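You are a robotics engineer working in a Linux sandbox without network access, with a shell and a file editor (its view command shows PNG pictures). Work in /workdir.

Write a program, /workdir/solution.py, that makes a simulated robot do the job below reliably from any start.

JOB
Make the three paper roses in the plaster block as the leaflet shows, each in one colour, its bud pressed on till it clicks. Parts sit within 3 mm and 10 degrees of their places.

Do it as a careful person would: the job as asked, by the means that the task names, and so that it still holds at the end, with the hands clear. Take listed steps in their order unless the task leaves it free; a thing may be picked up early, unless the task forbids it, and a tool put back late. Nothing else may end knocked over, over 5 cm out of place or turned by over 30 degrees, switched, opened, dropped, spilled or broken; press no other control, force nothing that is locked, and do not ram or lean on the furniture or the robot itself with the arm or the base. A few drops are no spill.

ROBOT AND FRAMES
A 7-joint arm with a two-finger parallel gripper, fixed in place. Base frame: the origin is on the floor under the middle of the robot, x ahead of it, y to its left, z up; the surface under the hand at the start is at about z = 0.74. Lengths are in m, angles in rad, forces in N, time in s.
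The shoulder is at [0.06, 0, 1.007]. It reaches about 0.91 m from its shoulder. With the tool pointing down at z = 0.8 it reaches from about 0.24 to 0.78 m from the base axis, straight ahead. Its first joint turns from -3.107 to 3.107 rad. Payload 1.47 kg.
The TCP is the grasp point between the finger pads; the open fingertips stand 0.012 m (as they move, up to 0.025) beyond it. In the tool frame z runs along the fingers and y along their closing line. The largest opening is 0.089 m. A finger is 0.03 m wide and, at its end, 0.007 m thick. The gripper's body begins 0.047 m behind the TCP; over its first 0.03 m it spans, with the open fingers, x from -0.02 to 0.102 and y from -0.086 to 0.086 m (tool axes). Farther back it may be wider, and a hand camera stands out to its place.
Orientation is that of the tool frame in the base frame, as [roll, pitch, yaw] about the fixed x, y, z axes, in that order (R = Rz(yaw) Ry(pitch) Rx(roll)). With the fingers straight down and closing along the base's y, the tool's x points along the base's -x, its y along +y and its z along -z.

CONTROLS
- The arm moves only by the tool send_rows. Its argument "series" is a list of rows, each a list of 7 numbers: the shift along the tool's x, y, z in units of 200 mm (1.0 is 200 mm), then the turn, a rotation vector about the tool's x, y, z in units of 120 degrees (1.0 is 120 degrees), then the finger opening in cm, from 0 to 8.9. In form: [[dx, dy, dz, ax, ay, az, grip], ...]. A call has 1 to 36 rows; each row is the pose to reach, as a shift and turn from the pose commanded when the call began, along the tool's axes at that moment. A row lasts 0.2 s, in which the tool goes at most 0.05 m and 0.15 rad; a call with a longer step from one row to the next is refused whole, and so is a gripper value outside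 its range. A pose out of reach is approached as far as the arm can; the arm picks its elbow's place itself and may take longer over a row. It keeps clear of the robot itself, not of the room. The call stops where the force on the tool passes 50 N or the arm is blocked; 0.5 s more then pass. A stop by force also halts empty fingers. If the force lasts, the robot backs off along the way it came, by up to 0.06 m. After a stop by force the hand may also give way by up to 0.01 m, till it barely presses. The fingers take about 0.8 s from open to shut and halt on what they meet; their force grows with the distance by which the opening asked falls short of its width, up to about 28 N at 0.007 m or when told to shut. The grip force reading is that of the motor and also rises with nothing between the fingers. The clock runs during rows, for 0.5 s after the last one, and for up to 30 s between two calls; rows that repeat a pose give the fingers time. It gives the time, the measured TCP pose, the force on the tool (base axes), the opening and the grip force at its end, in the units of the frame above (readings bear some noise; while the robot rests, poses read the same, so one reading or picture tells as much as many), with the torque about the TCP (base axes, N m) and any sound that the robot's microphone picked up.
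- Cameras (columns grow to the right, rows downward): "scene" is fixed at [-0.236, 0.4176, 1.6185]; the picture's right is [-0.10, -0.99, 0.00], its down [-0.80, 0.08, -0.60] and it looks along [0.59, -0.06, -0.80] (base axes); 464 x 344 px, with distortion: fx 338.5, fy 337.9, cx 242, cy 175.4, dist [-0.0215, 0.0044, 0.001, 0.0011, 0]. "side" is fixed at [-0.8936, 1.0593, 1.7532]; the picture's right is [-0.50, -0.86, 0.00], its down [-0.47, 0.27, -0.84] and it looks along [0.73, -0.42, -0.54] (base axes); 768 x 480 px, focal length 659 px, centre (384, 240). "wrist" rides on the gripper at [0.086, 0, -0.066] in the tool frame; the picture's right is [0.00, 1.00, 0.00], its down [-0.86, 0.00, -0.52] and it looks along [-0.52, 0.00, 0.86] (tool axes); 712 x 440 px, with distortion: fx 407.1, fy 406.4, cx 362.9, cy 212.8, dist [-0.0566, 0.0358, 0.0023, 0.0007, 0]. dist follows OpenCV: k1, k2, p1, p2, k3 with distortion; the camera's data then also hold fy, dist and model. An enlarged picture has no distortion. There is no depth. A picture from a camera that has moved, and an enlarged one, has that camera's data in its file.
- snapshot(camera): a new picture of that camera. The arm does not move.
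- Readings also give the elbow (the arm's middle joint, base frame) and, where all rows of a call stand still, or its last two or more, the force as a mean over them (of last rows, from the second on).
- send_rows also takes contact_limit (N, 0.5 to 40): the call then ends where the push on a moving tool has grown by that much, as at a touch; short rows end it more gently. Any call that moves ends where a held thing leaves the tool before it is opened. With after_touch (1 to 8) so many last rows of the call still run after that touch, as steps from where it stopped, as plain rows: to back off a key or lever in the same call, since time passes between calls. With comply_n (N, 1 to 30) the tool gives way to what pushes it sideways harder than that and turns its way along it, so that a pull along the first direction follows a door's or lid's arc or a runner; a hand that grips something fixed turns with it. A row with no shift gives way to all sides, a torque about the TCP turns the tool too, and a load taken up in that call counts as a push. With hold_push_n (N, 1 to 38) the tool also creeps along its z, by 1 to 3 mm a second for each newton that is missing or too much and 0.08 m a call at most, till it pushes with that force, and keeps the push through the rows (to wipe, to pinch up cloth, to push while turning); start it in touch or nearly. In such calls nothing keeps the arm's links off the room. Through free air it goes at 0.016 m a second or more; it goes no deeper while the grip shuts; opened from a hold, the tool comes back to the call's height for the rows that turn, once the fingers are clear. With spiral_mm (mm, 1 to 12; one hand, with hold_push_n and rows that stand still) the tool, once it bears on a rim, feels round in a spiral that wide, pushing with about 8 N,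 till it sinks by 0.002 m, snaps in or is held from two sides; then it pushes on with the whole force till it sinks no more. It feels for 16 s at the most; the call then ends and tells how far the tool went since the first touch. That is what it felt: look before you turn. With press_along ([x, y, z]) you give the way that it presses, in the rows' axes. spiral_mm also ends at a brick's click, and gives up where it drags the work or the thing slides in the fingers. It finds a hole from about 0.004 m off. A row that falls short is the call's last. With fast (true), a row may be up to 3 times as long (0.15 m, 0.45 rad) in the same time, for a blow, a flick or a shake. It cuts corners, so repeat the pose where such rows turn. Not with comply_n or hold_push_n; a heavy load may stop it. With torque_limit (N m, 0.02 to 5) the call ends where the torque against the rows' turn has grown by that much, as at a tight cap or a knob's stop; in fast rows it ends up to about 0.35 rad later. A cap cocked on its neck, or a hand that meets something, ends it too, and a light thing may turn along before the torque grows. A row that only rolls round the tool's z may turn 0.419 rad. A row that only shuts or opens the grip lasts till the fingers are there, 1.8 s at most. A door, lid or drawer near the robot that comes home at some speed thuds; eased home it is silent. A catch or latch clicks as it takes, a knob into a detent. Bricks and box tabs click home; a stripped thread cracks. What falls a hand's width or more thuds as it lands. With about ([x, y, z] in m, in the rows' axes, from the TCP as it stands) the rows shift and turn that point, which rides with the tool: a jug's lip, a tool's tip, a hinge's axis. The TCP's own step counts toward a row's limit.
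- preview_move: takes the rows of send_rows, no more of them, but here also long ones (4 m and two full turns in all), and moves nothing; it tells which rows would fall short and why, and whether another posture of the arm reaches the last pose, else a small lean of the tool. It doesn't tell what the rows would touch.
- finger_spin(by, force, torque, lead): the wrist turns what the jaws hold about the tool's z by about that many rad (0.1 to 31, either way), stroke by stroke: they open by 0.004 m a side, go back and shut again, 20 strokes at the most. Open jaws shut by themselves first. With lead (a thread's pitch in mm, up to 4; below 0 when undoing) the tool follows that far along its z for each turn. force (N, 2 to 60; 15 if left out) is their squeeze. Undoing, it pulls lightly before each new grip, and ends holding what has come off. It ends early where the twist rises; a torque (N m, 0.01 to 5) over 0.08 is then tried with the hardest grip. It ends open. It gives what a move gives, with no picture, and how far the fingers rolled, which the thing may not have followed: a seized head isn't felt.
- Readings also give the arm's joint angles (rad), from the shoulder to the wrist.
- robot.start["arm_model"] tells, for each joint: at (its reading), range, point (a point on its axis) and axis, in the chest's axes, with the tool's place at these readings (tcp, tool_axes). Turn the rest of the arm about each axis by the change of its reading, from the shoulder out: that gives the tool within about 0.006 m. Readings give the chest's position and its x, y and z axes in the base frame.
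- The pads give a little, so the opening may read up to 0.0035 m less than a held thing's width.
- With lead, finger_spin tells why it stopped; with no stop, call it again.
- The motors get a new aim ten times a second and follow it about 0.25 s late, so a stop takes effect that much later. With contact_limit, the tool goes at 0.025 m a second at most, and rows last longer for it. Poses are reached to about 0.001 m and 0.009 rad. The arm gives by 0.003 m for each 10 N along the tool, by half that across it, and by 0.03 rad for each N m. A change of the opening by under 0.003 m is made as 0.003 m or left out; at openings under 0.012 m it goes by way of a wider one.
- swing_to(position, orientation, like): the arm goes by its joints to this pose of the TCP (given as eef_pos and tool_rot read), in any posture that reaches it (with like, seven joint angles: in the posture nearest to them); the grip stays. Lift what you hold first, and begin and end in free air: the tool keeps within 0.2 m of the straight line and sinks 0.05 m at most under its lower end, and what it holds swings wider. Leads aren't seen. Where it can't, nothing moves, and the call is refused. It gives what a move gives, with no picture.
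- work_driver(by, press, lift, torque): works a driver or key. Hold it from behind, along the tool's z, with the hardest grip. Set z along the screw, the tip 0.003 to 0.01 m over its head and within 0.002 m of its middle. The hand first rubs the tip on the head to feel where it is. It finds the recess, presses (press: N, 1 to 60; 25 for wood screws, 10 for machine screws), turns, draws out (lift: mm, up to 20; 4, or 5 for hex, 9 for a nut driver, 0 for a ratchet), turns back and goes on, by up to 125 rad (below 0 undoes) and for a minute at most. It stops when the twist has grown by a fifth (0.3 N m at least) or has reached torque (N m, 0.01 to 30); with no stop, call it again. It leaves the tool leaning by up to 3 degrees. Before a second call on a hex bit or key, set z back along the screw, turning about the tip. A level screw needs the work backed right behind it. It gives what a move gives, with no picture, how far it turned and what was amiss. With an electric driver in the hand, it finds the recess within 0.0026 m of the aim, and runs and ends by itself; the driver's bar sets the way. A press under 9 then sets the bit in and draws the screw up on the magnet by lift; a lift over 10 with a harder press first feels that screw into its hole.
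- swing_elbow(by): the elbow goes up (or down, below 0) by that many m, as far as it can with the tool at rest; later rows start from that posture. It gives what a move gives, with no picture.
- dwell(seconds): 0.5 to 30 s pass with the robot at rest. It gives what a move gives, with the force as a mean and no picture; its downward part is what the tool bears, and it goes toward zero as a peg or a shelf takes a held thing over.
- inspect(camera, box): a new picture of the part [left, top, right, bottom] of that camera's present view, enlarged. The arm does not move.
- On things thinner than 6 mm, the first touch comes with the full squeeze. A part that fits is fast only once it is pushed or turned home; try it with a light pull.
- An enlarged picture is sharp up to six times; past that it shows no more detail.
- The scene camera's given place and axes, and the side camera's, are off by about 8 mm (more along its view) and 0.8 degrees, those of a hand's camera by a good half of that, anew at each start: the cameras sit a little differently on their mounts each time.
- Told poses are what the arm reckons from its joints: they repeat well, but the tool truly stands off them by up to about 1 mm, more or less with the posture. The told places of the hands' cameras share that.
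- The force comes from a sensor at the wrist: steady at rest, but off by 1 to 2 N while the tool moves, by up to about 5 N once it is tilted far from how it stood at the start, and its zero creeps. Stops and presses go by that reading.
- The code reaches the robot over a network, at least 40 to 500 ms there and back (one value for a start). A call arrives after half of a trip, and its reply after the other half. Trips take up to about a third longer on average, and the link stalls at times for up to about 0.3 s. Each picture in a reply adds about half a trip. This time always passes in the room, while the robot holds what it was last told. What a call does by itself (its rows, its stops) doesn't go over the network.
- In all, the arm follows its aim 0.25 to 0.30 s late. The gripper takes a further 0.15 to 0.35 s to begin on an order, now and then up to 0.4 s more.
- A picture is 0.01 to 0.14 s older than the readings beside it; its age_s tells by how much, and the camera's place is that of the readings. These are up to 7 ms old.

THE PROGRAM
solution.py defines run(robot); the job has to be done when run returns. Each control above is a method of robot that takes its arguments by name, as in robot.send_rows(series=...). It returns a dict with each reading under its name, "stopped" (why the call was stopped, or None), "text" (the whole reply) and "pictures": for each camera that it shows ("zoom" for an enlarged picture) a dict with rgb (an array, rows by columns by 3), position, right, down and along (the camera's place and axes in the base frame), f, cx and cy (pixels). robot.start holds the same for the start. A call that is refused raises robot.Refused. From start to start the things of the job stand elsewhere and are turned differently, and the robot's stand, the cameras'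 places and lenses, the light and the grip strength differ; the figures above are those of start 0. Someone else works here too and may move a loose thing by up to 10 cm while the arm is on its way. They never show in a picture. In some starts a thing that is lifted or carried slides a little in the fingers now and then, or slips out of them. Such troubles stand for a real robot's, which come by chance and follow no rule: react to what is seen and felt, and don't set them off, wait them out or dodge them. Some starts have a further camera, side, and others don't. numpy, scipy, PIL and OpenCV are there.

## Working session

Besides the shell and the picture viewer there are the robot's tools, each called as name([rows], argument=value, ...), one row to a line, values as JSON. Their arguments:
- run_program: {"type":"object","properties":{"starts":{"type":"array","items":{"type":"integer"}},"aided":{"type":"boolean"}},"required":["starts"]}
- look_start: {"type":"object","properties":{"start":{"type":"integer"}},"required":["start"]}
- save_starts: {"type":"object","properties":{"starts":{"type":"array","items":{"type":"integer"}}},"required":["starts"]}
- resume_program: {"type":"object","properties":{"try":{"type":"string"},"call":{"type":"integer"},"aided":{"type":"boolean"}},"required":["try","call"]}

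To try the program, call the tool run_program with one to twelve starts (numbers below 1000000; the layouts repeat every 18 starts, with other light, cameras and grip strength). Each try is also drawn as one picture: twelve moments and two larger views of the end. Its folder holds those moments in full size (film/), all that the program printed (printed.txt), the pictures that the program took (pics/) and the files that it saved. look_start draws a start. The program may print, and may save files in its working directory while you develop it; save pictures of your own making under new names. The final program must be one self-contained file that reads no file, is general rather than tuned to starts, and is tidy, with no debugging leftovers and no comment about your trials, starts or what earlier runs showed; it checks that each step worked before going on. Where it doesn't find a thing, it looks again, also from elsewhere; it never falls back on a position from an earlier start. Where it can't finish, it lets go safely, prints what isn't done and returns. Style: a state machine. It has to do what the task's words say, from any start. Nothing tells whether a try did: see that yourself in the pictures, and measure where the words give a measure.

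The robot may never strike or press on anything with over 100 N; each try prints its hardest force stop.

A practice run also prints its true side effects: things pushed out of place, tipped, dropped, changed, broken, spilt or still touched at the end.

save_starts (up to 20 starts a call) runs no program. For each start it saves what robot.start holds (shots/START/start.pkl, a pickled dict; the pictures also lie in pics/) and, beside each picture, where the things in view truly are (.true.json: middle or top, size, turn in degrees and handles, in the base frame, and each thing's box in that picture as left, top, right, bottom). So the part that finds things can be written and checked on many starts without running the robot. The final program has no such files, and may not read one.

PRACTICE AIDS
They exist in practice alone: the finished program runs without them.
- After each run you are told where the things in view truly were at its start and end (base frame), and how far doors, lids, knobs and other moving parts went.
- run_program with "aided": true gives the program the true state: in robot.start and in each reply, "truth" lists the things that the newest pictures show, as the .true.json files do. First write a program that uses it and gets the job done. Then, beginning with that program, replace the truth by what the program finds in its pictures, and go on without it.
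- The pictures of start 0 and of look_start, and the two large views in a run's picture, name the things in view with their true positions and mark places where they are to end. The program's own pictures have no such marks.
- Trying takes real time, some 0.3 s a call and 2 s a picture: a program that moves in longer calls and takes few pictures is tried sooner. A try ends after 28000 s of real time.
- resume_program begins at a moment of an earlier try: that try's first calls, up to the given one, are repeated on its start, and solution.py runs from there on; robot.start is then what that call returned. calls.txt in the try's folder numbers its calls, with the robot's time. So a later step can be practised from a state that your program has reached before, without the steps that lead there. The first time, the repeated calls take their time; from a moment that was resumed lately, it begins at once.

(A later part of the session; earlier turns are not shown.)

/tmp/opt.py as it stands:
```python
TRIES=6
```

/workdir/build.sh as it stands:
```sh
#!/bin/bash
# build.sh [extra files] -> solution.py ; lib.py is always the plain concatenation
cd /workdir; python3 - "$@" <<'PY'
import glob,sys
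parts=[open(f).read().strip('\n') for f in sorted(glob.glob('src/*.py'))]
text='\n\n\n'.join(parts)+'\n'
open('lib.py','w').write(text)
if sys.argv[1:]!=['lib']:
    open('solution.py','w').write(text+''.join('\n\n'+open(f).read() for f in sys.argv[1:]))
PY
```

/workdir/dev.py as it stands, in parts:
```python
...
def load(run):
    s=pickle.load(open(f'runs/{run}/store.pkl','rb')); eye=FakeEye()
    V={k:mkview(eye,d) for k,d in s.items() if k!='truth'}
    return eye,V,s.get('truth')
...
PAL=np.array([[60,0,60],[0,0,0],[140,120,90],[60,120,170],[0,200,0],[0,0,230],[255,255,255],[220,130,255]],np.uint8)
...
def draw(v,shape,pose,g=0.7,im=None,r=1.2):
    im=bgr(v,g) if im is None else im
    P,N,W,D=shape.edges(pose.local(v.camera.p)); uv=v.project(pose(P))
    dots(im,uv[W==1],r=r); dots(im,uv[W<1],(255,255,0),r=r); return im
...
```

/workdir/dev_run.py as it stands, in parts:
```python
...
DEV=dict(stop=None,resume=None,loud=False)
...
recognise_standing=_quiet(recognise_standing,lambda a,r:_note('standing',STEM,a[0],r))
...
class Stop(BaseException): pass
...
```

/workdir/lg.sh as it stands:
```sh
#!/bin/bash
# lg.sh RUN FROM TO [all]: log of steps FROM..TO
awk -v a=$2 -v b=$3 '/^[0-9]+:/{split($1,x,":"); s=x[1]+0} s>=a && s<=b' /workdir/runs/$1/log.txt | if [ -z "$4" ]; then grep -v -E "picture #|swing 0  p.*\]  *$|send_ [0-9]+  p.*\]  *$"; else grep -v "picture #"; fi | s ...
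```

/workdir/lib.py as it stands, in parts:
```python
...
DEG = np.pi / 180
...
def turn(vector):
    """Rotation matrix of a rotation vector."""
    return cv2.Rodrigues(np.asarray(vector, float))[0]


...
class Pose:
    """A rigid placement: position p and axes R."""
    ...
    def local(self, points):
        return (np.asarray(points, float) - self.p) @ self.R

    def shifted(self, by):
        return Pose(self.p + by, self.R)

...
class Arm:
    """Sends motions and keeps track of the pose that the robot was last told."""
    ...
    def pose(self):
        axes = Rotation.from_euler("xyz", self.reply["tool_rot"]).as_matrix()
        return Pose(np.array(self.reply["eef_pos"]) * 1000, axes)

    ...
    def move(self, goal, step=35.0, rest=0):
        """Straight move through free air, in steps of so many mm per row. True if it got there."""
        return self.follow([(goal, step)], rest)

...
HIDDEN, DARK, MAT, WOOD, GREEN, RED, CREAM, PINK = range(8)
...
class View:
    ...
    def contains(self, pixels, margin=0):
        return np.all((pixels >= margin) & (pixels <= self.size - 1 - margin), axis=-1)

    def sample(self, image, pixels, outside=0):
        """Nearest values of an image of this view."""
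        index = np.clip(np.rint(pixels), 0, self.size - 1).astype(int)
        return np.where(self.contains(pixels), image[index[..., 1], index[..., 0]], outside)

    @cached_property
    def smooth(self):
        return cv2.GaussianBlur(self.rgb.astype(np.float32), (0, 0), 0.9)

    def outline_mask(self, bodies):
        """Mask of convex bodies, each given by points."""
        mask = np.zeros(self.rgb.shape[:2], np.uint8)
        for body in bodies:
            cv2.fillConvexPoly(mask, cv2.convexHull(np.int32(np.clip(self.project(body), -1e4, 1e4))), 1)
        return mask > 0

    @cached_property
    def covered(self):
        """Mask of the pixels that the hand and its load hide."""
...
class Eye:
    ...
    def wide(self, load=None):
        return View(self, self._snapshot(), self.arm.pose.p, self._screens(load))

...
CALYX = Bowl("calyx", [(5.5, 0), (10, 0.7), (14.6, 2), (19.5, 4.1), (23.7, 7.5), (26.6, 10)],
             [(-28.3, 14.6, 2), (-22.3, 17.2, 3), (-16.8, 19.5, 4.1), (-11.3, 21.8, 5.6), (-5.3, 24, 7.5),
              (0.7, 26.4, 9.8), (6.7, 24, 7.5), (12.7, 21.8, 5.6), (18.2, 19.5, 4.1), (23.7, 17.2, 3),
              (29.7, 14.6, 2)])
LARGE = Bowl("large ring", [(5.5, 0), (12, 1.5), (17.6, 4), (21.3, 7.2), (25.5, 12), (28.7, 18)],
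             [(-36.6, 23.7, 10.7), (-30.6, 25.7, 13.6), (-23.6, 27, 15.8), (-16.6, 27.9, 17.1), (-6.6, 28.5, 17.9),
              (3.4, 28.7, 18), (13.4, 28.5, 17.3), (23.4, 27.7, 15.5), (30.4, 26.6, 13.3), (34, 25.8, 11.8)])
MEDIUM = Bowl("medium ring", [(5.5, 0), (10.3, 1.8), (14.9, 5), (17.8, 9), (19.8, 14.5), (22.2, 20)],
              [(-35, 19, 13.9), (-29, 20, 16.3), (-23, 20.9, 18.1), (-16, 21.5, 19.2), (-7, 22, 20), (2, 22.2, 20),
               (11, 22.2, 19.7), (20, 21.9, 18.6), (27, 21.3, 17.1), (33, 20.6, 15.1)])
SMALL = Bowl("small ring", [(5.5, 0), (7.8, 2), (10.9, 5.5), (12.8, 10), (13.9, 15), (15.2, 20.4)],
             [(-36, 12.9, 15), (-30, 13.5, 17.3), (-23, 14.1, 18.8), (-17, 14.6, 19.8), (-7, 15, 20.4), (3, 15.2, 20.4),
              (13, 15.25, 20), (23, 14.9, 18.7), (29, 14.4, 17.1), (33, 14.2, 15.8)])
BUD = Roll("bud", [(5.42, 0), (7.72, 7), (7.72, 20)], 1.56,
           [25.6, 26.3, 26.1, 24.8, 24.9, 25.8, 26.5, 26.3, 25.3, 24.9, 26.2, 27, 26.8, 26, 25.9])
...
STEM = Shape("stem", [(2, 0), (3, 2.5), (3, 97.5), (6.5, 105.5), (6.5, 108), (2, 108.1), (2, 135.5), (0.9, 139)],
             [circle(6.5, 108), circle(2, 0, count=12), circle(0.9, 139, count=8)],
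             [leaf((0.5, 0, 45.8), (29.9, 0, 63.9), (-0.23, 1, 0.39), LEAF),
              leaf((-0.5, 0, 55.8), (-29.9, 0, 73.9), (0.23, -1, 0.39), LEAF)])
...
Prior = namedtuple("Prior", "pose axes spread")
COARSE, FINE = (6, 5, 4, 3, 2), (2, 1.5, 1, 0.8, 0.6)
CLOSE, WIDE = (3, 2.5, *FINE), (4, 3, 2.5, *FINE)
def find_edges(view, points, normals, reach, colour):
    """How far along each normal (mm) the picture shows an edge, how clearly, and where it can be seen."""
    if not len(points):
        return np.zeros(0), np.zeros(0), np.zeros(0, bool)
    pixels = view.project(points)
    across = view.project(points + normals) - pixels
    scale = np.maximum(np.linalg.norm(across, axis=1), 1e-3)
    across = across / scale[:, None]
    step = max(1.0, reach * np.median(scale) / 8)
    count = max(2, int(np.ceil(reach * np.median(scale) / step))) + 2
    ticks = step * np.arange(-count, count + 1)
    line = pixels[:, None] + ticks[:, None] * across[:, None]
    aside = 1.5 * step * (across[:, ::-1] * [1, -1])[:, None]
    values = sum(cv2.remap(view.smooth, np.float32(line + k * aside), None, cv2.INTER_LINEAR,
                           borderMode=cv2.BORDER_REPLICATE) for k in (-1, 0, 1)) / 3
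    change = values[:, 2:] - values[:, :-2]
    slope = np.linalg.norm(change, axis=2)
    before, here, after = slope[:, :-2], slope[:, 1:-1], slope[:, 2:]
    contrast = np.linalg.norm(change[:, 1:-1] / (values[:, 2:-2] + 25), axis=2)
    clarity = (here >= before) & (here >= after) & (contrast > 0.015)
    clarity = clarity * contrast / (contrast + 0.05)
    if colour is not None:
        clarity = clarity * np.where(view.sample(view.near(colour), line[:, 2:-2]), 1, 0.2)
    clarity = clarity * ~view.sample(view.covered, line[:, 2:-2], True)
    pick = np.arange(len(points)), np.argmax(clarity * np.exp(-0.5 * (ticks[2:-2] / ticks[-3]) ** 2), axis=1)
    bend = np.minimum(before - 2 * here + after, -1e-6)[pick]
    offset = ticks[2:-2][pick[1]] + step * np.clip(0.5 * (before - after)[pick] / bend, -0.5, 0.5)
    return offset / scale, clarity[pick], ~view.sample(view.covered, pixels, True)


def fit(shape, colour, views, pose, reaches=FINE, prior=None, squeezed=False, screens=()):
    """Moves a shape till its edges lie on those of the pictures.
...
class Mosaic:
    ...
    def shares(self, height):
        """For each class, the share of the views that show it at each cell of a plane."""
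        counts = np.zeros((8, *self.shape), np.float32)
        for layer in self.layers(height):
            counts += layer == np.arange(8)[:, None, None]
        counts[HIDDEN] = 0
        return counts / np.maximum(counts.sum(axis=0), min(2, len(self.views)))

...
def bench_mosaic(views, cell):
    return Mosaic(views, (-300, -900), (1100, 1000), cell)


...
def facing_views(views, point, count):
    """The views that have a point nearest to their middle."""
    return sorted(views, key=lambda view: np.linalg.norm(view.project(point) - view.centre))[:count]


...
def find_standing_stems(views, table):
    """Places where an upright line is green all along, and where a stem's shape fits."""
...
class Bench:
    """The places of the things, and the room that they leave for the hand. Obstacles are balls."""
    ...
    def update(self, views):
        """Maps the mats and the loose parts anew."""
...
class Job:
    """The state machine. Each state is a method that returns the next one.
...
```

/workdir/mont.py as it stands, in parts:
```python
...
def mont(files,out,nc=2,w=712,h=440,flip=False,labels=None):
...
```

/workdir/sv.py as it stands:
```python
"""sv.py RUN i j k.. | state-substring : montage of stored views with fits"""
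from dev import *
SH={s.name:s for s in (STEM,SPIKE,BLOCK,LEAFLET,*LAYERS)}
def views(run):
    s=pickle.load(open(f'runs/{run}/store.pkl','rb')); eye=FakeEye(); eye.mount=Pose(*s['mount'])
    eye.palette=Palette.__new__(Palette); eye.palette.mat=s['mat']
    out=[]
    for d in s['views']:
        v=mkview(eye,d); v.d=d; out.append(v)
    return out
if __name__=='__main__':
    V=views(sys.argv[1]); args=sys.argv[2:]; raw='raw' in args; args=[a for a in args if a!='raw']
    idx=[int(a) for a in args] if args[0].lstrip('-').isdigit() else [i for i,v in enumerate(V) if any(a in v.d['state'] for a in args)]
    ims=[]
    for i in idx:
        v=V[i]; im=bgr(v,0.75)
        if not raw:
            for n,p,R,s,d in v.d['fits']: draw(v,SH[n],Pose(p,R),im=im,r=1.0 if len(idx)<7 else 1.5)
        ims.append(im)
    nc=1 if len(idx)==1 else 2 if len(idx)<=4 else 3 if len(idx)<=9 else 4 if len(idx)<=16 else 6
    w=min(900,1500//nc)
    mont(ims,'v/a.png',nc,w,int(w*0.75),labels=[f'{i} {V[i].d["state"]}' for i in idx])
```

View /workdir/v/a.png

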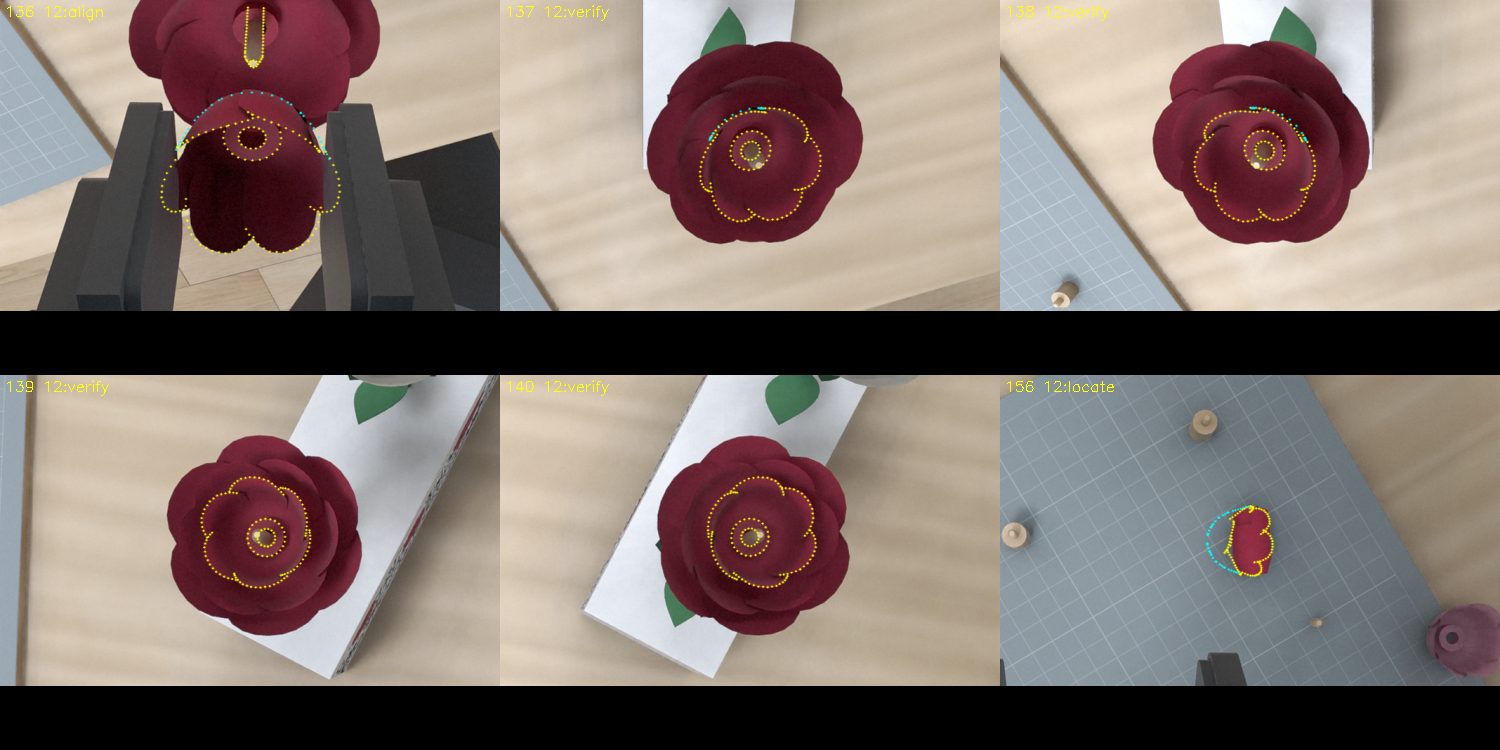

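```bash
cd /workdir && cat > x1.py <<'E'
DEV['resume']=('023_start1',9); TRIES=0
_sg=Arm.set_grip
def set_grip(s,o):
    if o==0: o=GRIP
    _sg(s,o); print('grip',o,'w %.1f'%s.opening,s.reply['grasp_force'])
Arm.set_grip=set_grip
def align(j):
    a=j.arm; p0=a.aim
    for d in ([0,0,130],[-60,100,130],[0,0,130],[0,0,20],[0,0,130]):
        a.move(p0.shifted(d),35,1); print(d,'w %.1f'%a.opening,a.reply['grasp_force'],a.reply['stopped'],[l for l in a.reply['text'].split('\n') if 'heard' in l]); j.eye.wide()
    raise Stop()
Job.align=align
E
echo "GRIP=36.5" > /tmp/opt.py; ./build.sh dev_run.py x1.py /tmp/opt.py
cat > t_s.py <<'E'
from sv import *
V=views('023_start3'); S=V[:15]
mosaic=bench_mosaic(S,2.0); table=739.6
heights = table + np.array([36, 50, 80, 92, 104, 112])
sh=[mosaic.shares(z)[GREEN] for z in heights]
score=cv2.GaussianBlur(sum(sh)/6,(0,0),.7)
for p in ((199,616),(324,486),(615,244)):
    i=np.int32((np.array(p)-mosaic.low)/2); w=np.s_[i[0]-4:i[0]+5,i[1]-4:i[1]+5]
    foot=np.r_[p,746.]; vs=facing_views(S,foot+STEM.middle,3); r=recognise_standing(vs,foot)
    print(p,score[w].max(),[round(float(s[w].max()),2) for s in sh],r.support,r.detail,[S.index(v) for v in vs])
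    if p[0]==324: ims=[draw(v,STEM,r.pose,r=.6) for v in vs]+[PAL[v.classes] for v in vs]
mont(ims,'v/a.png',3,500,310)
E
python3 t_s.py
```

```text
(199, 616) 0.86580133 [1.0, 1.0, 1.0, 1.0, 1.0, 1.0] 0.7611868728795401 0.901401378764275 [12, 13, 14]
(324, 486) 0.83212864 [1.0, 1.0, 1.0, 1.0, 1.0, 1.0] 0.6640107449539671 0.8653397728502015 [11, 12, 10]
(615, 244) 0.91270614 [1.0, 1.0, 1.0, 1.0, 1.0, 1.0] 0.6881974682041243 0.8738481208292146 [8, 9, 7]
```

View /workdir/v/a.png

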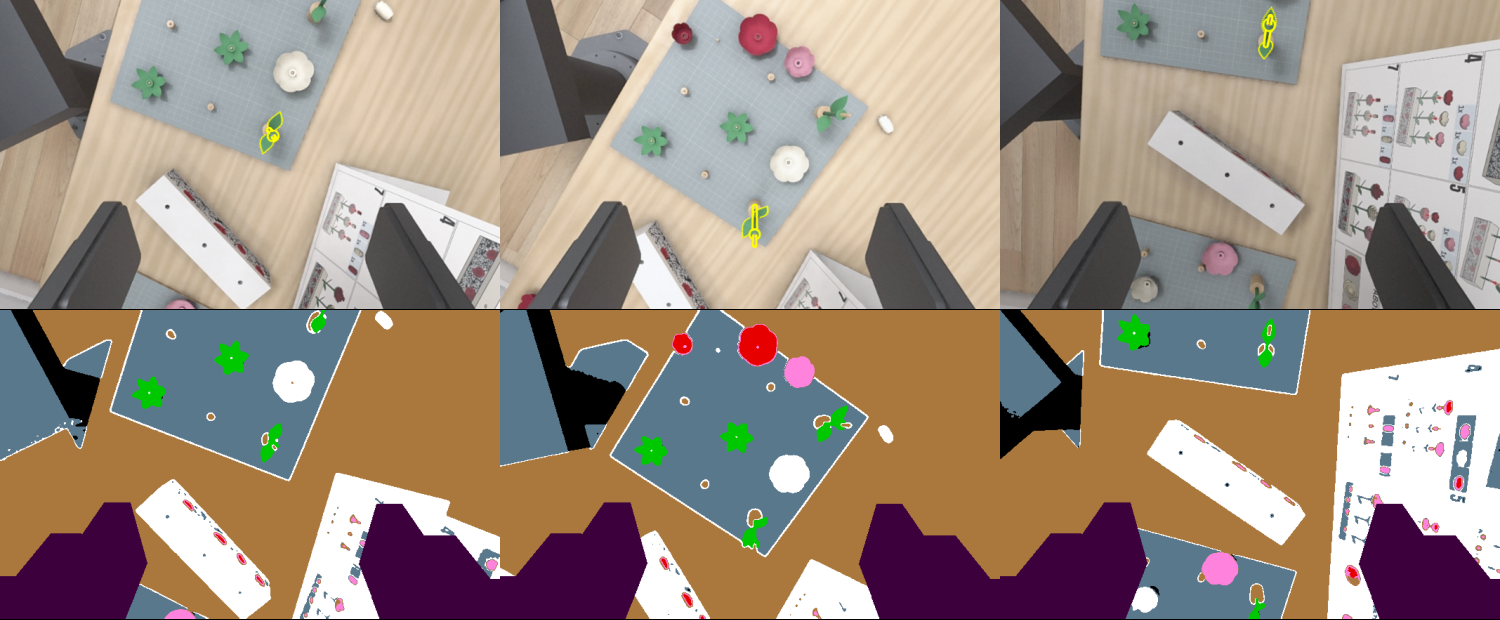

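resume_program(try="023_start1", call=384)

```text
start 1: the program ran to its end; ended at 534 s after 25 calls; force stops 0; side effects: roses middle0 is still touched; picture: runs/024_start1/film.png
truly, at the start (base frame, m): plaster block middle [0.421, 0.383, 0.765], turned 83.0 degrees; rose stem middle [0.171, 0.723, 0.815], turned -38.0 degrees; green calyx middle [0.183, 0.592, 0.763], turned -38.0 degrees; red large petal ring middle [0.226, 0.532, 0.756], turned 140.0 degrees; red medium petal ring middle [0.571, 0.201, 0.756], turned -61.0 degrees; red small petal ring middle [0.161, 0.406, 0.751], turned -116.0 degrees; rose stem middle [0.312, 0.612, 0.815], turned -38.0 degrees; green calyx middle [0.195, 0.462, 0.763], turned -38.0 degrees; cream large petal ring middle [0.242, 0.667, 0.767], turned -38.0 degrees; cream medium petal ring middle [0.674, 0.294, 0.756], turned 150.0 degrees; cream small petal ring middle [0.38, 0.161, 0.752], turned 153.0 degrees; rose stem middle [0.612, 0.289, 0.815], turned -51.0 degrees; green calyx middle [0.726, 0.15, 0.763], turned -51.0 degrees; pink large petal ring middle [0.591, 0.049, 0.757], turned 165.0 degrees; pink medium petal ring middle [0.129, 0.495, 0.757], turned -164.0 degrees; pink small petal ring middle [0.507, 0.015, 0.751], turned 97.0 degrees
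truly, at the end (base frame, m): plaster block middle [0.421, 0.383, 0.765], turned 83.0 degrees; rose stem middle [0.412, 0.304, 0.824], turned -97.0 degrees; green calyx middle [0.411, 0.305, 0.868], turned -99.0 degrees; red large petal ring middle [0.43, 0.463, 0.877], turned 113.0 degrees; red medium petal ring middle [0.572, 0.201, 0.944], turned -61.0 degrees; red small petal ring middle [0.161, 0.406, 0.751], turned -116.0 degrees; rose stem middle [0.421, 0.384, 0.824], turned -97.0 degrees; green calyx middle [0.42, 0.384, 0.868], turned -37.0 degrees; cream large petal ring middle [0.421, 0.384, 0.877], turned 174.0 degrees; cream medium petal ring middle [0.674, 0.294, 0.756], turned 150.0 degrees; cream small petal ring middle [0.38, 0.161, 0.752], turned 153.0 degrees; rose stem middle [0.43, 0.463, 0.824], turned -97.0 degrees; green calyx middle [0.431, 0.463, 0.868], turned -36.0 degrees; pink large petal ring middle [0.412, 0.305, 0.877], turned 53.0 degrees; pink medium petal ring middle [0.129, 0.495, 0.757], turned -164.0 degrees; pink small petal ring middle [0.507, 0.015, 0.751], turned 97.0 degrees
grip 56.4 w 56.4 0.1
grip 36.5 w 40.8 10.7
[0, 0, 130] w 40.8 10.0 None []
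[-60, 100, 130] w 40.8 10.8 None []
[0, 0, 130] w 40.8 10.5 None []
[0, 0, 20] w 40.8 10.7 None []
[0, 0, 130] w 40.8 10.1 None []
END left 12 calls 409 pictures 9 t 534 real 49 cpu 2
```

```bash
cd /workdir && echo "GRIP=0" > /tmp/opt.py; ./build.sh dev_run.py x1.py /tmp/opt.py
cat > t_s.py <<'E'
from sv import *
import lib
V=views('023_start3'); S=V[:15]
_r=lib.recognise_standing
def r(views,foot):
    f=_r(views,foot); print(foot,f.support,f.detail,f.pose.p); return f
lib.recognise_standing=r
print(lib.find_standing_stems(S,739.6))
E
python3 t_s.py | cut -c1-200; grep -m2 -n spots runs/023_start3/log.txt | cut -c1-300
```

```text
[614.  244.  745.6] 0.6878570823817293 0.8739599851170635 [615.22 244.17 746.76]
[198.  616.  745.6] 0.7611127578065359 0.9015675424790772 [198.32 616.35 746.4 ]
[322.  486.  745.6] 0.6641769926641626 0.8648223269926444 [323.12 486.05 746.65]
[192.  376.  745.6] 0.39174800833907447 0.3527248293673777 [191.69 373.89 747.36]
[702.   96.  745.6] 0.3500102136267624 0.3179808900808471 [700.41  97.02 749.74]
[200.  492.  745.6] 0.41794081787362175 0.3742155618613295 [198.68 494.36 743.4 ]
[Spot(colour=4, middle=array([614.96, 244.26, 816.26]), radius=30.0, standing=True), Spot(colour=4, middle=array([198.14, 616.2 , 815.9 ]), radius=30.0, standing=True), Spot(colour=4, middle=array([32
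35:   spots [(4, 194, 614, 30, 'S'), (4, 612, 247, 30, 'S'), (4, 319, 487, 30, 'S'), (4, 724, 102, 18, ''), (4, 190, 486, 17, ''), (4, 182, 354, 18, ''), (5, 66, 542, 26, ''), (5, 414, 84, 15, ''), (5, 42, 436, 12, ''), (5, 662, 82, 6, ''), (6, 262, 554, 26, ''), (6, 504, 98, 20, ''), (6, 926, -200,
50:   spots [(4, 614, 244, 30, 'S'), (4, 198, 616, 30, 'S'), (4, 724, 100, 18, ''), (4, 194, 486, 18, ''), (4, 186, 354, 17, ''), (5, 70, 544, 25, ''), (5, 418, 80, 17, ''), (5, 46, 436, 13, ''), (5, 662, 82, 7, ''), (6, 266, 554, 27, ''), (6, 506, 94, 22, ''), (6, 478, -6, 10, ''), (6, 228, 706, 8,
```

resume_program(try="023_start1", call=384)

```text
start 1: the program ran to its end; ended at 535 s after 25 calls; force stops 0; side effects: roses middle0 is still touched; picture: runs/025_start1/film.png
truly, at the start (base frame, m): plaster block middle [0.421, 0.383, 0.765], turned 83.0 degrees; rose stem middle [0.171, 0.723, 0.815], turned -38.0 degrees; green calyx middle [0.183, 0.592, 0.763], turned -38.0 degrees; red large petal ring middle [0.226, 0.532, 0.756], turned 140.0 degrees; red medium petal ring middle [0.571, 0.201, 0.756], turned -61.0 degrees; red small petal ring middle [0.161, 0.406, 0.751], turned -116.0 degrees; rose stem middle [0.312, 0.612, 0.815], turned -38.0 degrees; green calyx middle [0.195, 0.462, 0.763], turned -38.0 degrees; cream large petal ring middle [0.242, 0.667, 0.767], turned -38.0 degrees; cream medium petal ring middle [0.674, 0.294, 0.756], turned 150.0 degrees; cream small petal ring middle [0.38, 0.161, 0.752], turned 153.0 degrees; rose stem middle [0.612, 0.289, 0.815], turned -51.0 degrees; green calyx middle [0.726, 0.15, 0.763], turned -51.0 degrees; pink large petal ring middle [0.591, 0.049, 0.757], turned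 165.0 degrees; pink medium petal ring middle [0.129, 0.495, 0.757], turned -164.0 degrees; pink small petal ring middle [0.507, 0.015, 0.751], turned 97.0 degrees
truly, at the end (base frame, m): plaster block middle [0.421, 0.383, 0.765], turned 83.0 degrees; rose stem middle [0.412, 0.304, 0.824], turned -97.0 degrees; green calyx middle [0.411, 0.305, 0.868], turned -99.0 degrees; red large petal ring middle [0.43, 0.463, 0.877], turned 113.0 degrees; red medium petal ring middle [0.571, 0.201, 0.941], turned -61.0 degrees; red small petal ring middle [0.161, 0.406, 0.751], turned -116.0 degrees; rose stem middle [0.421, 0.384, 0.824], turned -97.0 degrees; green calyx middle [0.42, 0.384, 0.868], turned -37.0 degrees; cream large petal ring middle [0.421, 0.384, 0.877], turned 174.0 degrees; cream medium petal ring middle [0.674, 0.294, 0.756], turned 150.0 degrees; cream small petal ring middle [0.38, 0.161, 0.752], turned 153.0 degrees; rose stem middle [0.43, 0.463, 0.824], turned -97.0 degrees; green calyx middle [0.431, 0.463, 0.868], turned -36.0 degrees; pink large petal ring middle [0.412, 0.305, 0.877], turned 53.0 degrees; pink medium petal ring middle [0.129, 0.495, 0.757], turned -164.0 degrees; pink small petal ring middle [0.507, 0.015, 0.751], turned 97.0 degrees
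grip 56.4 w 56.4 0.1
grip 0 w 40.4 27.5
[0, 0, 130] w 40.4 27.8 None []
[-60, 100, 130] w 40.4 28.0 None []
[0, 0, 130] w 40.4 27.3 None []
[0, 0, 20] w 40.4 28.0 None []
[0, 0, 130] w 40.4 27.2 None []
END left 12 calls 409 pictures 9 t 535 real 53 cpu 2
```

```bash
cd /workdir && cat > t_s.py <<'E'
from sv import *
import lib
V=views('023_start3'); S=V[:15]
ck=pickle.load(open('runs/023_start3/ck.pkl','rb'))['ck']
b=Bench(Pose(*ck[0]['block']))
_r=lib.recognise_standing
def r(views,foot):
    f=_r(views,foot); print(foot,f.support,f.detail,f.pose.p); return f
lib.recognise_standing=r
b.update(S); print(ps:=b.leaflet.p,b.leaflet.R[:,0])
mont([PAL[v.classes] for v in S[9:15]],'v/a.png',3,500,310)
E
python3 t_s.py | cut -c1-200
```

```text
[614.   244.   746.17] 0.6869567604505508 0.8738487373212646 [615.23 244.16 746.77]
[198.   616.   746.17] 0.7610298405240836 0.9009201658742638 [198.32 616.35 746.41]
[326.   482.   746.17] 0.4675989980838562 0.35157123300405224 [324.09 476.8  744.6 ]
[192.   376.   746.17] 0.39084887954674424 0.34733767800556864 [191.68 373.87 747.46]
[702.    96.   746.17] 0.3516803011650366 0.303114410693865 [699.92  97.12 748.9 ]
[198.   492.   746.17] 0.3682713328529657 0.3178247038473558 [197.09 490.96 744.26]
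[579.84 430.13 744.64] [ 0.78 -0.63 -0.  ]
```

View /workdir/v/a.png

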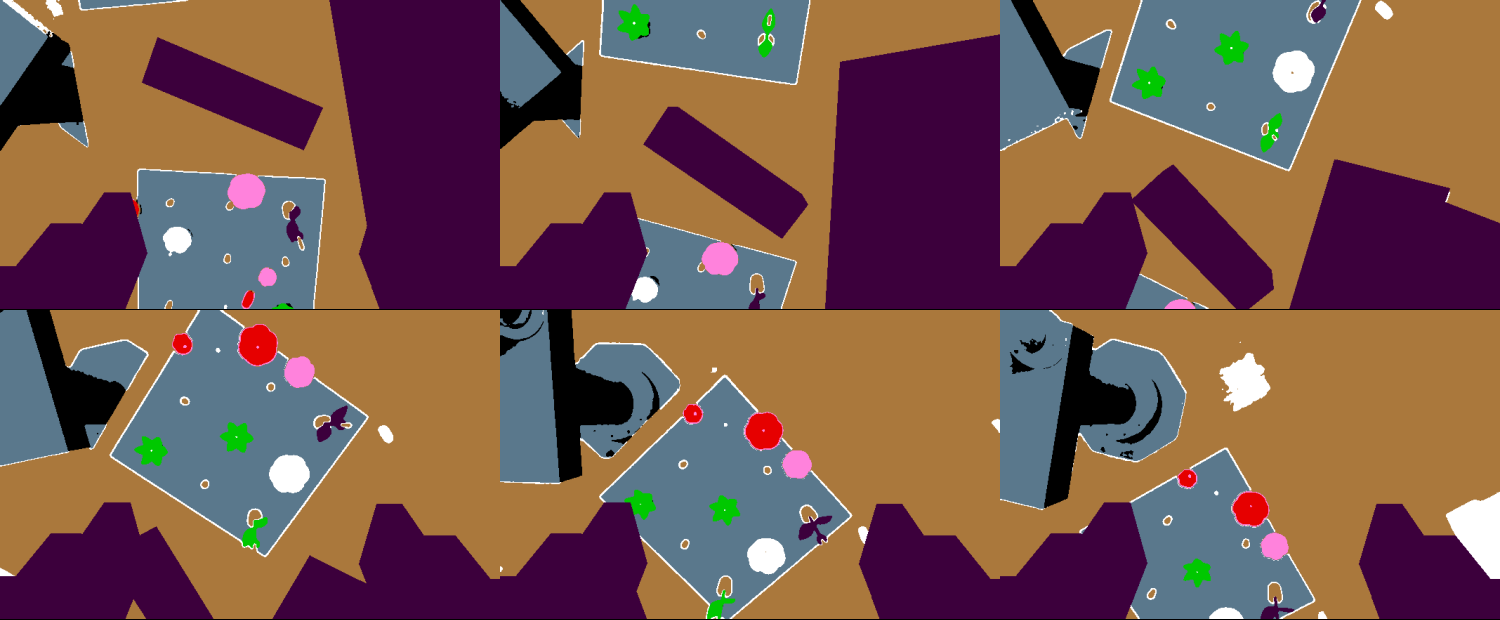

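```bash
cd /workdir && python3 - <<'E'
p='src/a_eye.py'; s=open(p).read()
s=s.replace('''    def outline_mask(self, bodies):''','''    @cached_property
    def grain(self):
        """The usual change of colour over two pixels where there is no edge."""
        return np.median(np.linalg.norm(self.smooth[::3, 2::3] - self.smooth[::3, :-2:3], axis=2))

    def outline_mask(self, bodies):''')
open(p,'w').write(s)
p='src/d_fit.py'; s=open(p).read()
s=s.replace("(here >= before) & (here >= after) & (contrast > 0.015)","(here >= before) & (here >= after) & (contrast > 0.015) & (here > GRAIN * view.grain)")
s=s.replace("COARSE, FINE =","GRAIN = 0\nCOARSE, FINE =")
open(p,'w').write(s)
E
cat > t_n.py <<'E'
from sv import *
import lib,collections
R=collections.defaultdict(list)
COL={0:RED,1:CREAM,2:PINK}; NEXT={'calyx':LARGE,'large ring':MEDIUM,'medium ring':SMALL,'stem':CALYX}
for run in ['023_start0','023_start1','023_start2','023_start3']:
  V=views(run); print(run,np.percentile([v.grain for v in V[20::6]],[10,50,90]))
  for i,v in enumerate(V):
    if not v.d['fits']: continue
    k,st=v.d['state'].split(':'); k=int(k); co=GREEN if k<6 else COL[k%3]
    n,p,Rm,s,d=v.d['fits'][0]; sh=SH[n]; pose=Pose(p,Rm)
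    pair=i+1<len(V) and V[i+1].d['fits'] and np.allclose(V[i+1].d['fits'][0][1],p)
    jobs=[]
    if n in('block','spike'): continue
    if st in('grasp','align','recover') and np.linalg.norm(v.tool.local(pose(sh.middle)))<(35 if sh is not STEM else 95) and len(v.screens)==6:
        jobs.append(('held '+('empty' if run[-1]=='1' and i in(130,131) else n),lambda:fit(sh,None,[v],pose,WIDE,Prior(pose,v.tool.R,[2,.7,1.5,.1 if sh is BUD else .03,.08,.06]),isinstance(sh,Bowl))))
    elif pair and st=='verify': jobs.append(('verify '+n,lambda:fit(sh,co,V[i:i+2],pose,WIDE)))
    elif pair and st=='locate': jobs.append((f'locate {"+" if s>.6 else "-"}'+n,lambda:fit(sh,co,V[i:i+2],pose,CLOSE)))
    elif pair and st=='align' and n in NEXT:
        q=Pose(pose((108 if sh is STEM else 5)*Z),pose.R@turn(Z*30*DEG))
        jobs.append(('absent '+NEXT[n].name,lambda:fit(NEXT[n],co,V[i:i+2],q,WIDE)))
    for name,f in jobs:
        row=[]
        for g in (0,2,3,4): lib.GRAIN=g; row.append(f().support)
        R[name].append(row)
    for w in V[max(0,i-3):i]:
        for a in('smooth','classes','covered'): w.__dict__.pop(a,None)
        w.masks={}
for k in sorted(R): a=np.array(R[k]); print(f'{k:22}',len(a),'min',a.min(0),'max',a.max(0))
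E
python3 t_n.py
```

```text
023_start0 [1.73 2.01 3.28]
023_start1 [2.4  2.76 3.68]
023_start2 [1.36 1.61 1.84]
023_start3 [1.24 1.55 2.62]
absent calyx           13 min [0.18 0.14 0.1  0.11] max [0.28 0.19 0.17 0.16]
absent large ring      13 min [0.11 0.09 0.09 0.07] max [0.22 0.19 0.17 0.15]
absent medium ring     11 min [0.29 0.15 0.16 0.14] max [0.56 0.39 0.31 0.29]
absent small ring      8 min [0.39 0.21 0.17 0.15] max [0.56 0.38 0.29 0.25]
held bud               12 min [0.72 0.57 0.48 0.41] max [0.92 0.92 0.92 0.92]
held calyx             25 min [0.83 0.78 0.75 0.73] max [0.87 0.87 0.87 0.87]
held empty             2 min [0.63 0.23 0.14 0.13] max [0.66 0.32 0.18 0.16]
held large ring        26 min [0.52 0.47 0.46 0.43] max [0.94 0.92 0.92 0.9 ]
held medium ring       22 min [0.88 0.82 0.79 0.76] max [0.94 0.94 0.93 0.93]
held small ring        16 min [0.89 0.85 0.83 0.8 ] max [0.93 0.91 0.91 0.89]
held stem              24 min [0.81 0.8  0.8  0.79] max [0.93 0.93 0.91 0.91]
locate +bud            6 min [0.77 0.77 0.76 0.76] max [0.9 0.9 0.9 0.9]
locate +calyx          12 min [0.9 0.9 0.9 0.9] max [0.92 0.92 0.92 0.92]
locate +large ring     13 min [0.89 0.89 0.87 0.87] max [0.96 0.96 0.96 0.96]
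locate +medium ring    11 min [0.91 0.91 0.9  0.89] max [0.96 0.96 0.96 0.96]
locate +small ring     9 min [0.88 0.88 0.88 0.87] max [0.93 0.93 0.93 0.93]
locate +stem           12 min [0.72 0.7  0.67 0.65] max [0.77 0.75 0.74 0.73]
locate -large ring     1 min [0.37 0.34 0.29 0.25] max [0.37 0.34 0.29 0.25]
locate -medium ring    12 min [0.22 0.11 0.08 0.06] max [0.33 0.29 0.29 0.26]
locate -small ring     6 min [0.3  0.23 0.2  0.18] max [0.47 0.39 0.36 0.35]
locate -stem           3 min [0.33 0.26 0.23 0.22] max [0.39 0.33 0.3  0.29]
verify calyx           12 min [0.84 0.83 0.81 0.8 ] max [0.87 0.86 0.85 0.85]
verify large ring      12 min [0.77 0.74 0.74 0.74] max [0.91 0.9  0.9  0.89]
verify medium ring     9 min [0.75 0.74 0.72 0.72] max [0.94 0.94 0.93 0.93]
verify small ring      10 min [0.5  0.48 0.45 0.41] max [0.92 0.91 0.91 0.9 ]
verify stem            12 min [0.7  0.69 0.66 0.63] max [0.76 0.75 0.74 0.73]
```

```bash
cd /workdir && sed -i 's/GRAIN \* view.grain/2.5 * view.grain/; /^GRAIN = 0$/d' src/d_fit.py && for r in 0 1 2 3; do grep -E "^ +(held|fit|recognise)" runs/023_start$r/log.txt | awk -v r=$r '{for(i=1;i<=NF;i++) if($i=="sup" && $(i+1)<0.74 && $2!="block" && $2!="stem" && !($1=="recognise" && $(i+1)<0.5)) print r,$0}' | cut -c1-190; done
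```

```text
1    held medium ring #[130] sup 0.71 det 0.65 n 90 [421.79 459.46 918.56] tilt 27.6 spin -96.7 moved [-3.69 -1.12  3.53] 27.5deg
1    held medium ring #[131] sup 0.66 det 0.62 n 91 [422.12 459.65 964.11] tilt 30.7 spin -89.5 moved [0.41 0.25 0.58] 7.7deg
2    held large ring #[100] sup 0.53 det 0.42 n 132 [411.76 -68.87 916.39] tilt 4.4 spin -18.7 moved [0.92 0.34 3.46] 8.7deg
2    fit large ring #[202, 203] sup 0.66 det 0.00 n 178 [488.08 -45.34 866.99] tilt 2.8 spin -131.4 moved [ 2.22 -2.47 -0.9 ] 2.8deg
2    fit large ring #[204, 205] sup 0.62 det 0.00 n 181 [486.49 -43.43 866.83] tilt 1.4 spin -131.4 moved [ 0.53 -0.34 -1.05] 1.4deg
3    fit spike #[98, 99, 100] sup 0.41 det 0.00 n 136 [437.31 328.54 754.8 ] tilt 0.2 spin 16.9 moved [-1.45  0.26 -0.02] 0.2deg
3    fit small ring #[176, 177] sup 0.53 det 0.58 n 346 [365.42 303.01 881.52] tilt 9.4 spin -20.6 moved [ 2.82 -0.59  2.86] 12.0deg
3    fit small ring #[191, 192] sup 0.46 det 0.59 n 350 [442.01 325.35 879.14] tilt 13.1 spin -19.9 moved [ 2.19 -1.18  0.58] 14.7deg
3    fit large ring #[243, 244] sup 0.73 det 0.00 n 170 [361.46 300.09 866.52] tilt 1.1 spin 48.1 moved [ 0.65 -3.13 -1.25] 1.6deg
```

```bash
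cd /workdir && python3 sv.py 023_start2 100 202 203 && cp v/a.png v/b.png && python3 sv.py 023_start3 98 100 176 177 191 192 && python3 -c "
import cv2,numpy as np
a=cv2.imread('v/b.png');b=cv2.imread('v/a.png'); a=cv2.resize(a,None,fx=.667,fy=.667); a=np.concatenate([a[:312,:500],a[:312,500:1000],a[375:687,:500]],1); cv2.imwrite('v/a.png',np.concatenate([a[:,:1500],b[:312],b[375:687]]))"; ./lg.sh 023_start3 12 12 | grep -v swing | tail -7 | cut -c1-170;  ./lg.sh 023_start2 8 8 | grep -v swing | tail -22 | cut -c1-170
```

```text
 bring (0.0s) err [-0.46 -0.29 0.13] part err [-0.31 -0.3 0.13] at [359.95 303.76 897.65] seat [360.26 304.06 882.52] cost 2.0 x [0.96 0.29 0.01] z [ 0.01 0.01 -1. ]
 533 send_ 9 {'contact_limit': 5} p [361. 303.8 927.9] w 27.7 F [-1. -0.5 -0.5] 
 534 send_ 4 {'contact_limit': 5} p [362.2 303.2 922. ] w 27.7 F [-0.6 -0.4 -0.7] 
12:release small ring 0 call 534 t 738 real 1007
12:verify small ring 0 call 536 t 741 real 1013
 fit small ring #[176, 177] sup 0.53 det 0.58 n 346 [365.42 303.01 881.52] tilt 9.4 spin -20.6 moved [ 2.82 -0.59 2.86] 12.0deg
 recognise small ring #[178, 179] sup 0.89 det 0.84 n 307 [363.8 301.65 877.54] tilt 1.9 spin -12.8 
8:align large ring 2 call 317 t 462 real 587
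 fit calyx #[98, 99] sup 0.87 det 0.80 n 272 [410.48 -69.01 862.14] tilt 0.3 spin -161.0 moved [-0.1 0.02 -0.67] 0.5deg
 bring (0.0s) err [ 0.29 -0.78 -0.25] part err [ 0.29 -0.91 -0.25] at [410.78 -69.93 912.9 ] seat [410.48 -69.01 867.14] cost 0.0 x [0.95 0.33 0.01] z [ 0.01 -0. -1. ]
 held large ring #[100] sup 0.53 det 0.42 n 132 [411.76 -68.87 916.39] tilt 4.4 spin -18.7 moved [0.92 0.34 3.46] 8.7deg
 measure_held (0.6s) held [ 0.84 -0.71 31.21] axis [-0.03 0.08 -1. ]
 fit spike #[98, 99, 100] sup 0.91 det 0.00 n 146 [410.2 -69.4 754.73] tilt 0.0 spin -161.4 moved [-0.34 -0.44 0.59] 0.0deg
8:insert large ring 2 call 324 t 470 real 602
 bring (0.0s) err [-0.19 0.11 0.08] part err [-0.02 0.1 0.09] at [410.11 -69.36 896.82] seat [410.14 -69.46 867.73] cost 0.4 x [ 0.9 0.45 -0.03] z [ 0.01 -0.08 -1. ]
 329 send_ 9 {'contact_limit': 5} p [410.3 -68.3 924.6] w 52.0 F [-0.1 0.3 1.2] STOP 8 
8:align large ring 2 call 330 t 484 real 620
 fit calyx #[101, 102] sup 0.84 det 0.80 n 272 [410.9 -68.75 862.11] tilt 0.4 spin -161.0 moved [ 0.8 0.7 -0.62] 0.6deg
 bring (0.0s) err [-0.32 0.57 0.3 ] part err [-0.4 0.53 0.31] at [410.5 -68.22 913.42] seat [410.9 -68.75 867.11] cost 0.4 x [-0.06 -1. -0.03] z [-0.08 0.03 -1. ]
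 held large ring #[103] sup 0.88 det 0.90 n 129 [413.71 -67.9 914.9 ] tilt 8.2 spin -123.9 moved [1.91 0.15 1.38] 11.1deg
 measure_held (0.7s) held [ 0.35 -3.76 29.5 ] axis [-0. 0.22 -0.98]
 fit spike #[101, 102, 103] sup 0.90 det 0.00 n 154 [410.41 -69.17 754.46] tilt 0.0 spin -161.4 moved [-0.43 -0.46 0.04] 0.0deg
8:insert large ring 2 call 338 t 493 real 637
 bring (0.0s) err [-0.36 -0.13 0.13] part err [-0.45 -0.12 0.14] at [410.02 -69.33 896.6 ] seat [410.47 -69.22 872.46] cost 3.1 x [-0.19 -0.98 -0. ] z [-0.21 0.04 -0.98]
 340 send_ 9 {'contact_limit': 5} p [413.4 -69.4 916.7] w 52.0 F [-0.1 0.2 -0.1] 
 341 send_ 8 {'contact_limit': 5} p [413. -68.6 901.8] w 52.0 F [0.9 0.1 0.2] 
8:release large ring 2 call 341 t 501 real 648
8:verify large ring 2 call 343 t 505 real 654
 fit large ring #[104, 105] sup 0.90 det 0.80 n 271 [410.3 -68.69 867.67] tilt 0.6 spin -131.6 moved [0.07 0.07 0.2 ] 0.6deg
```

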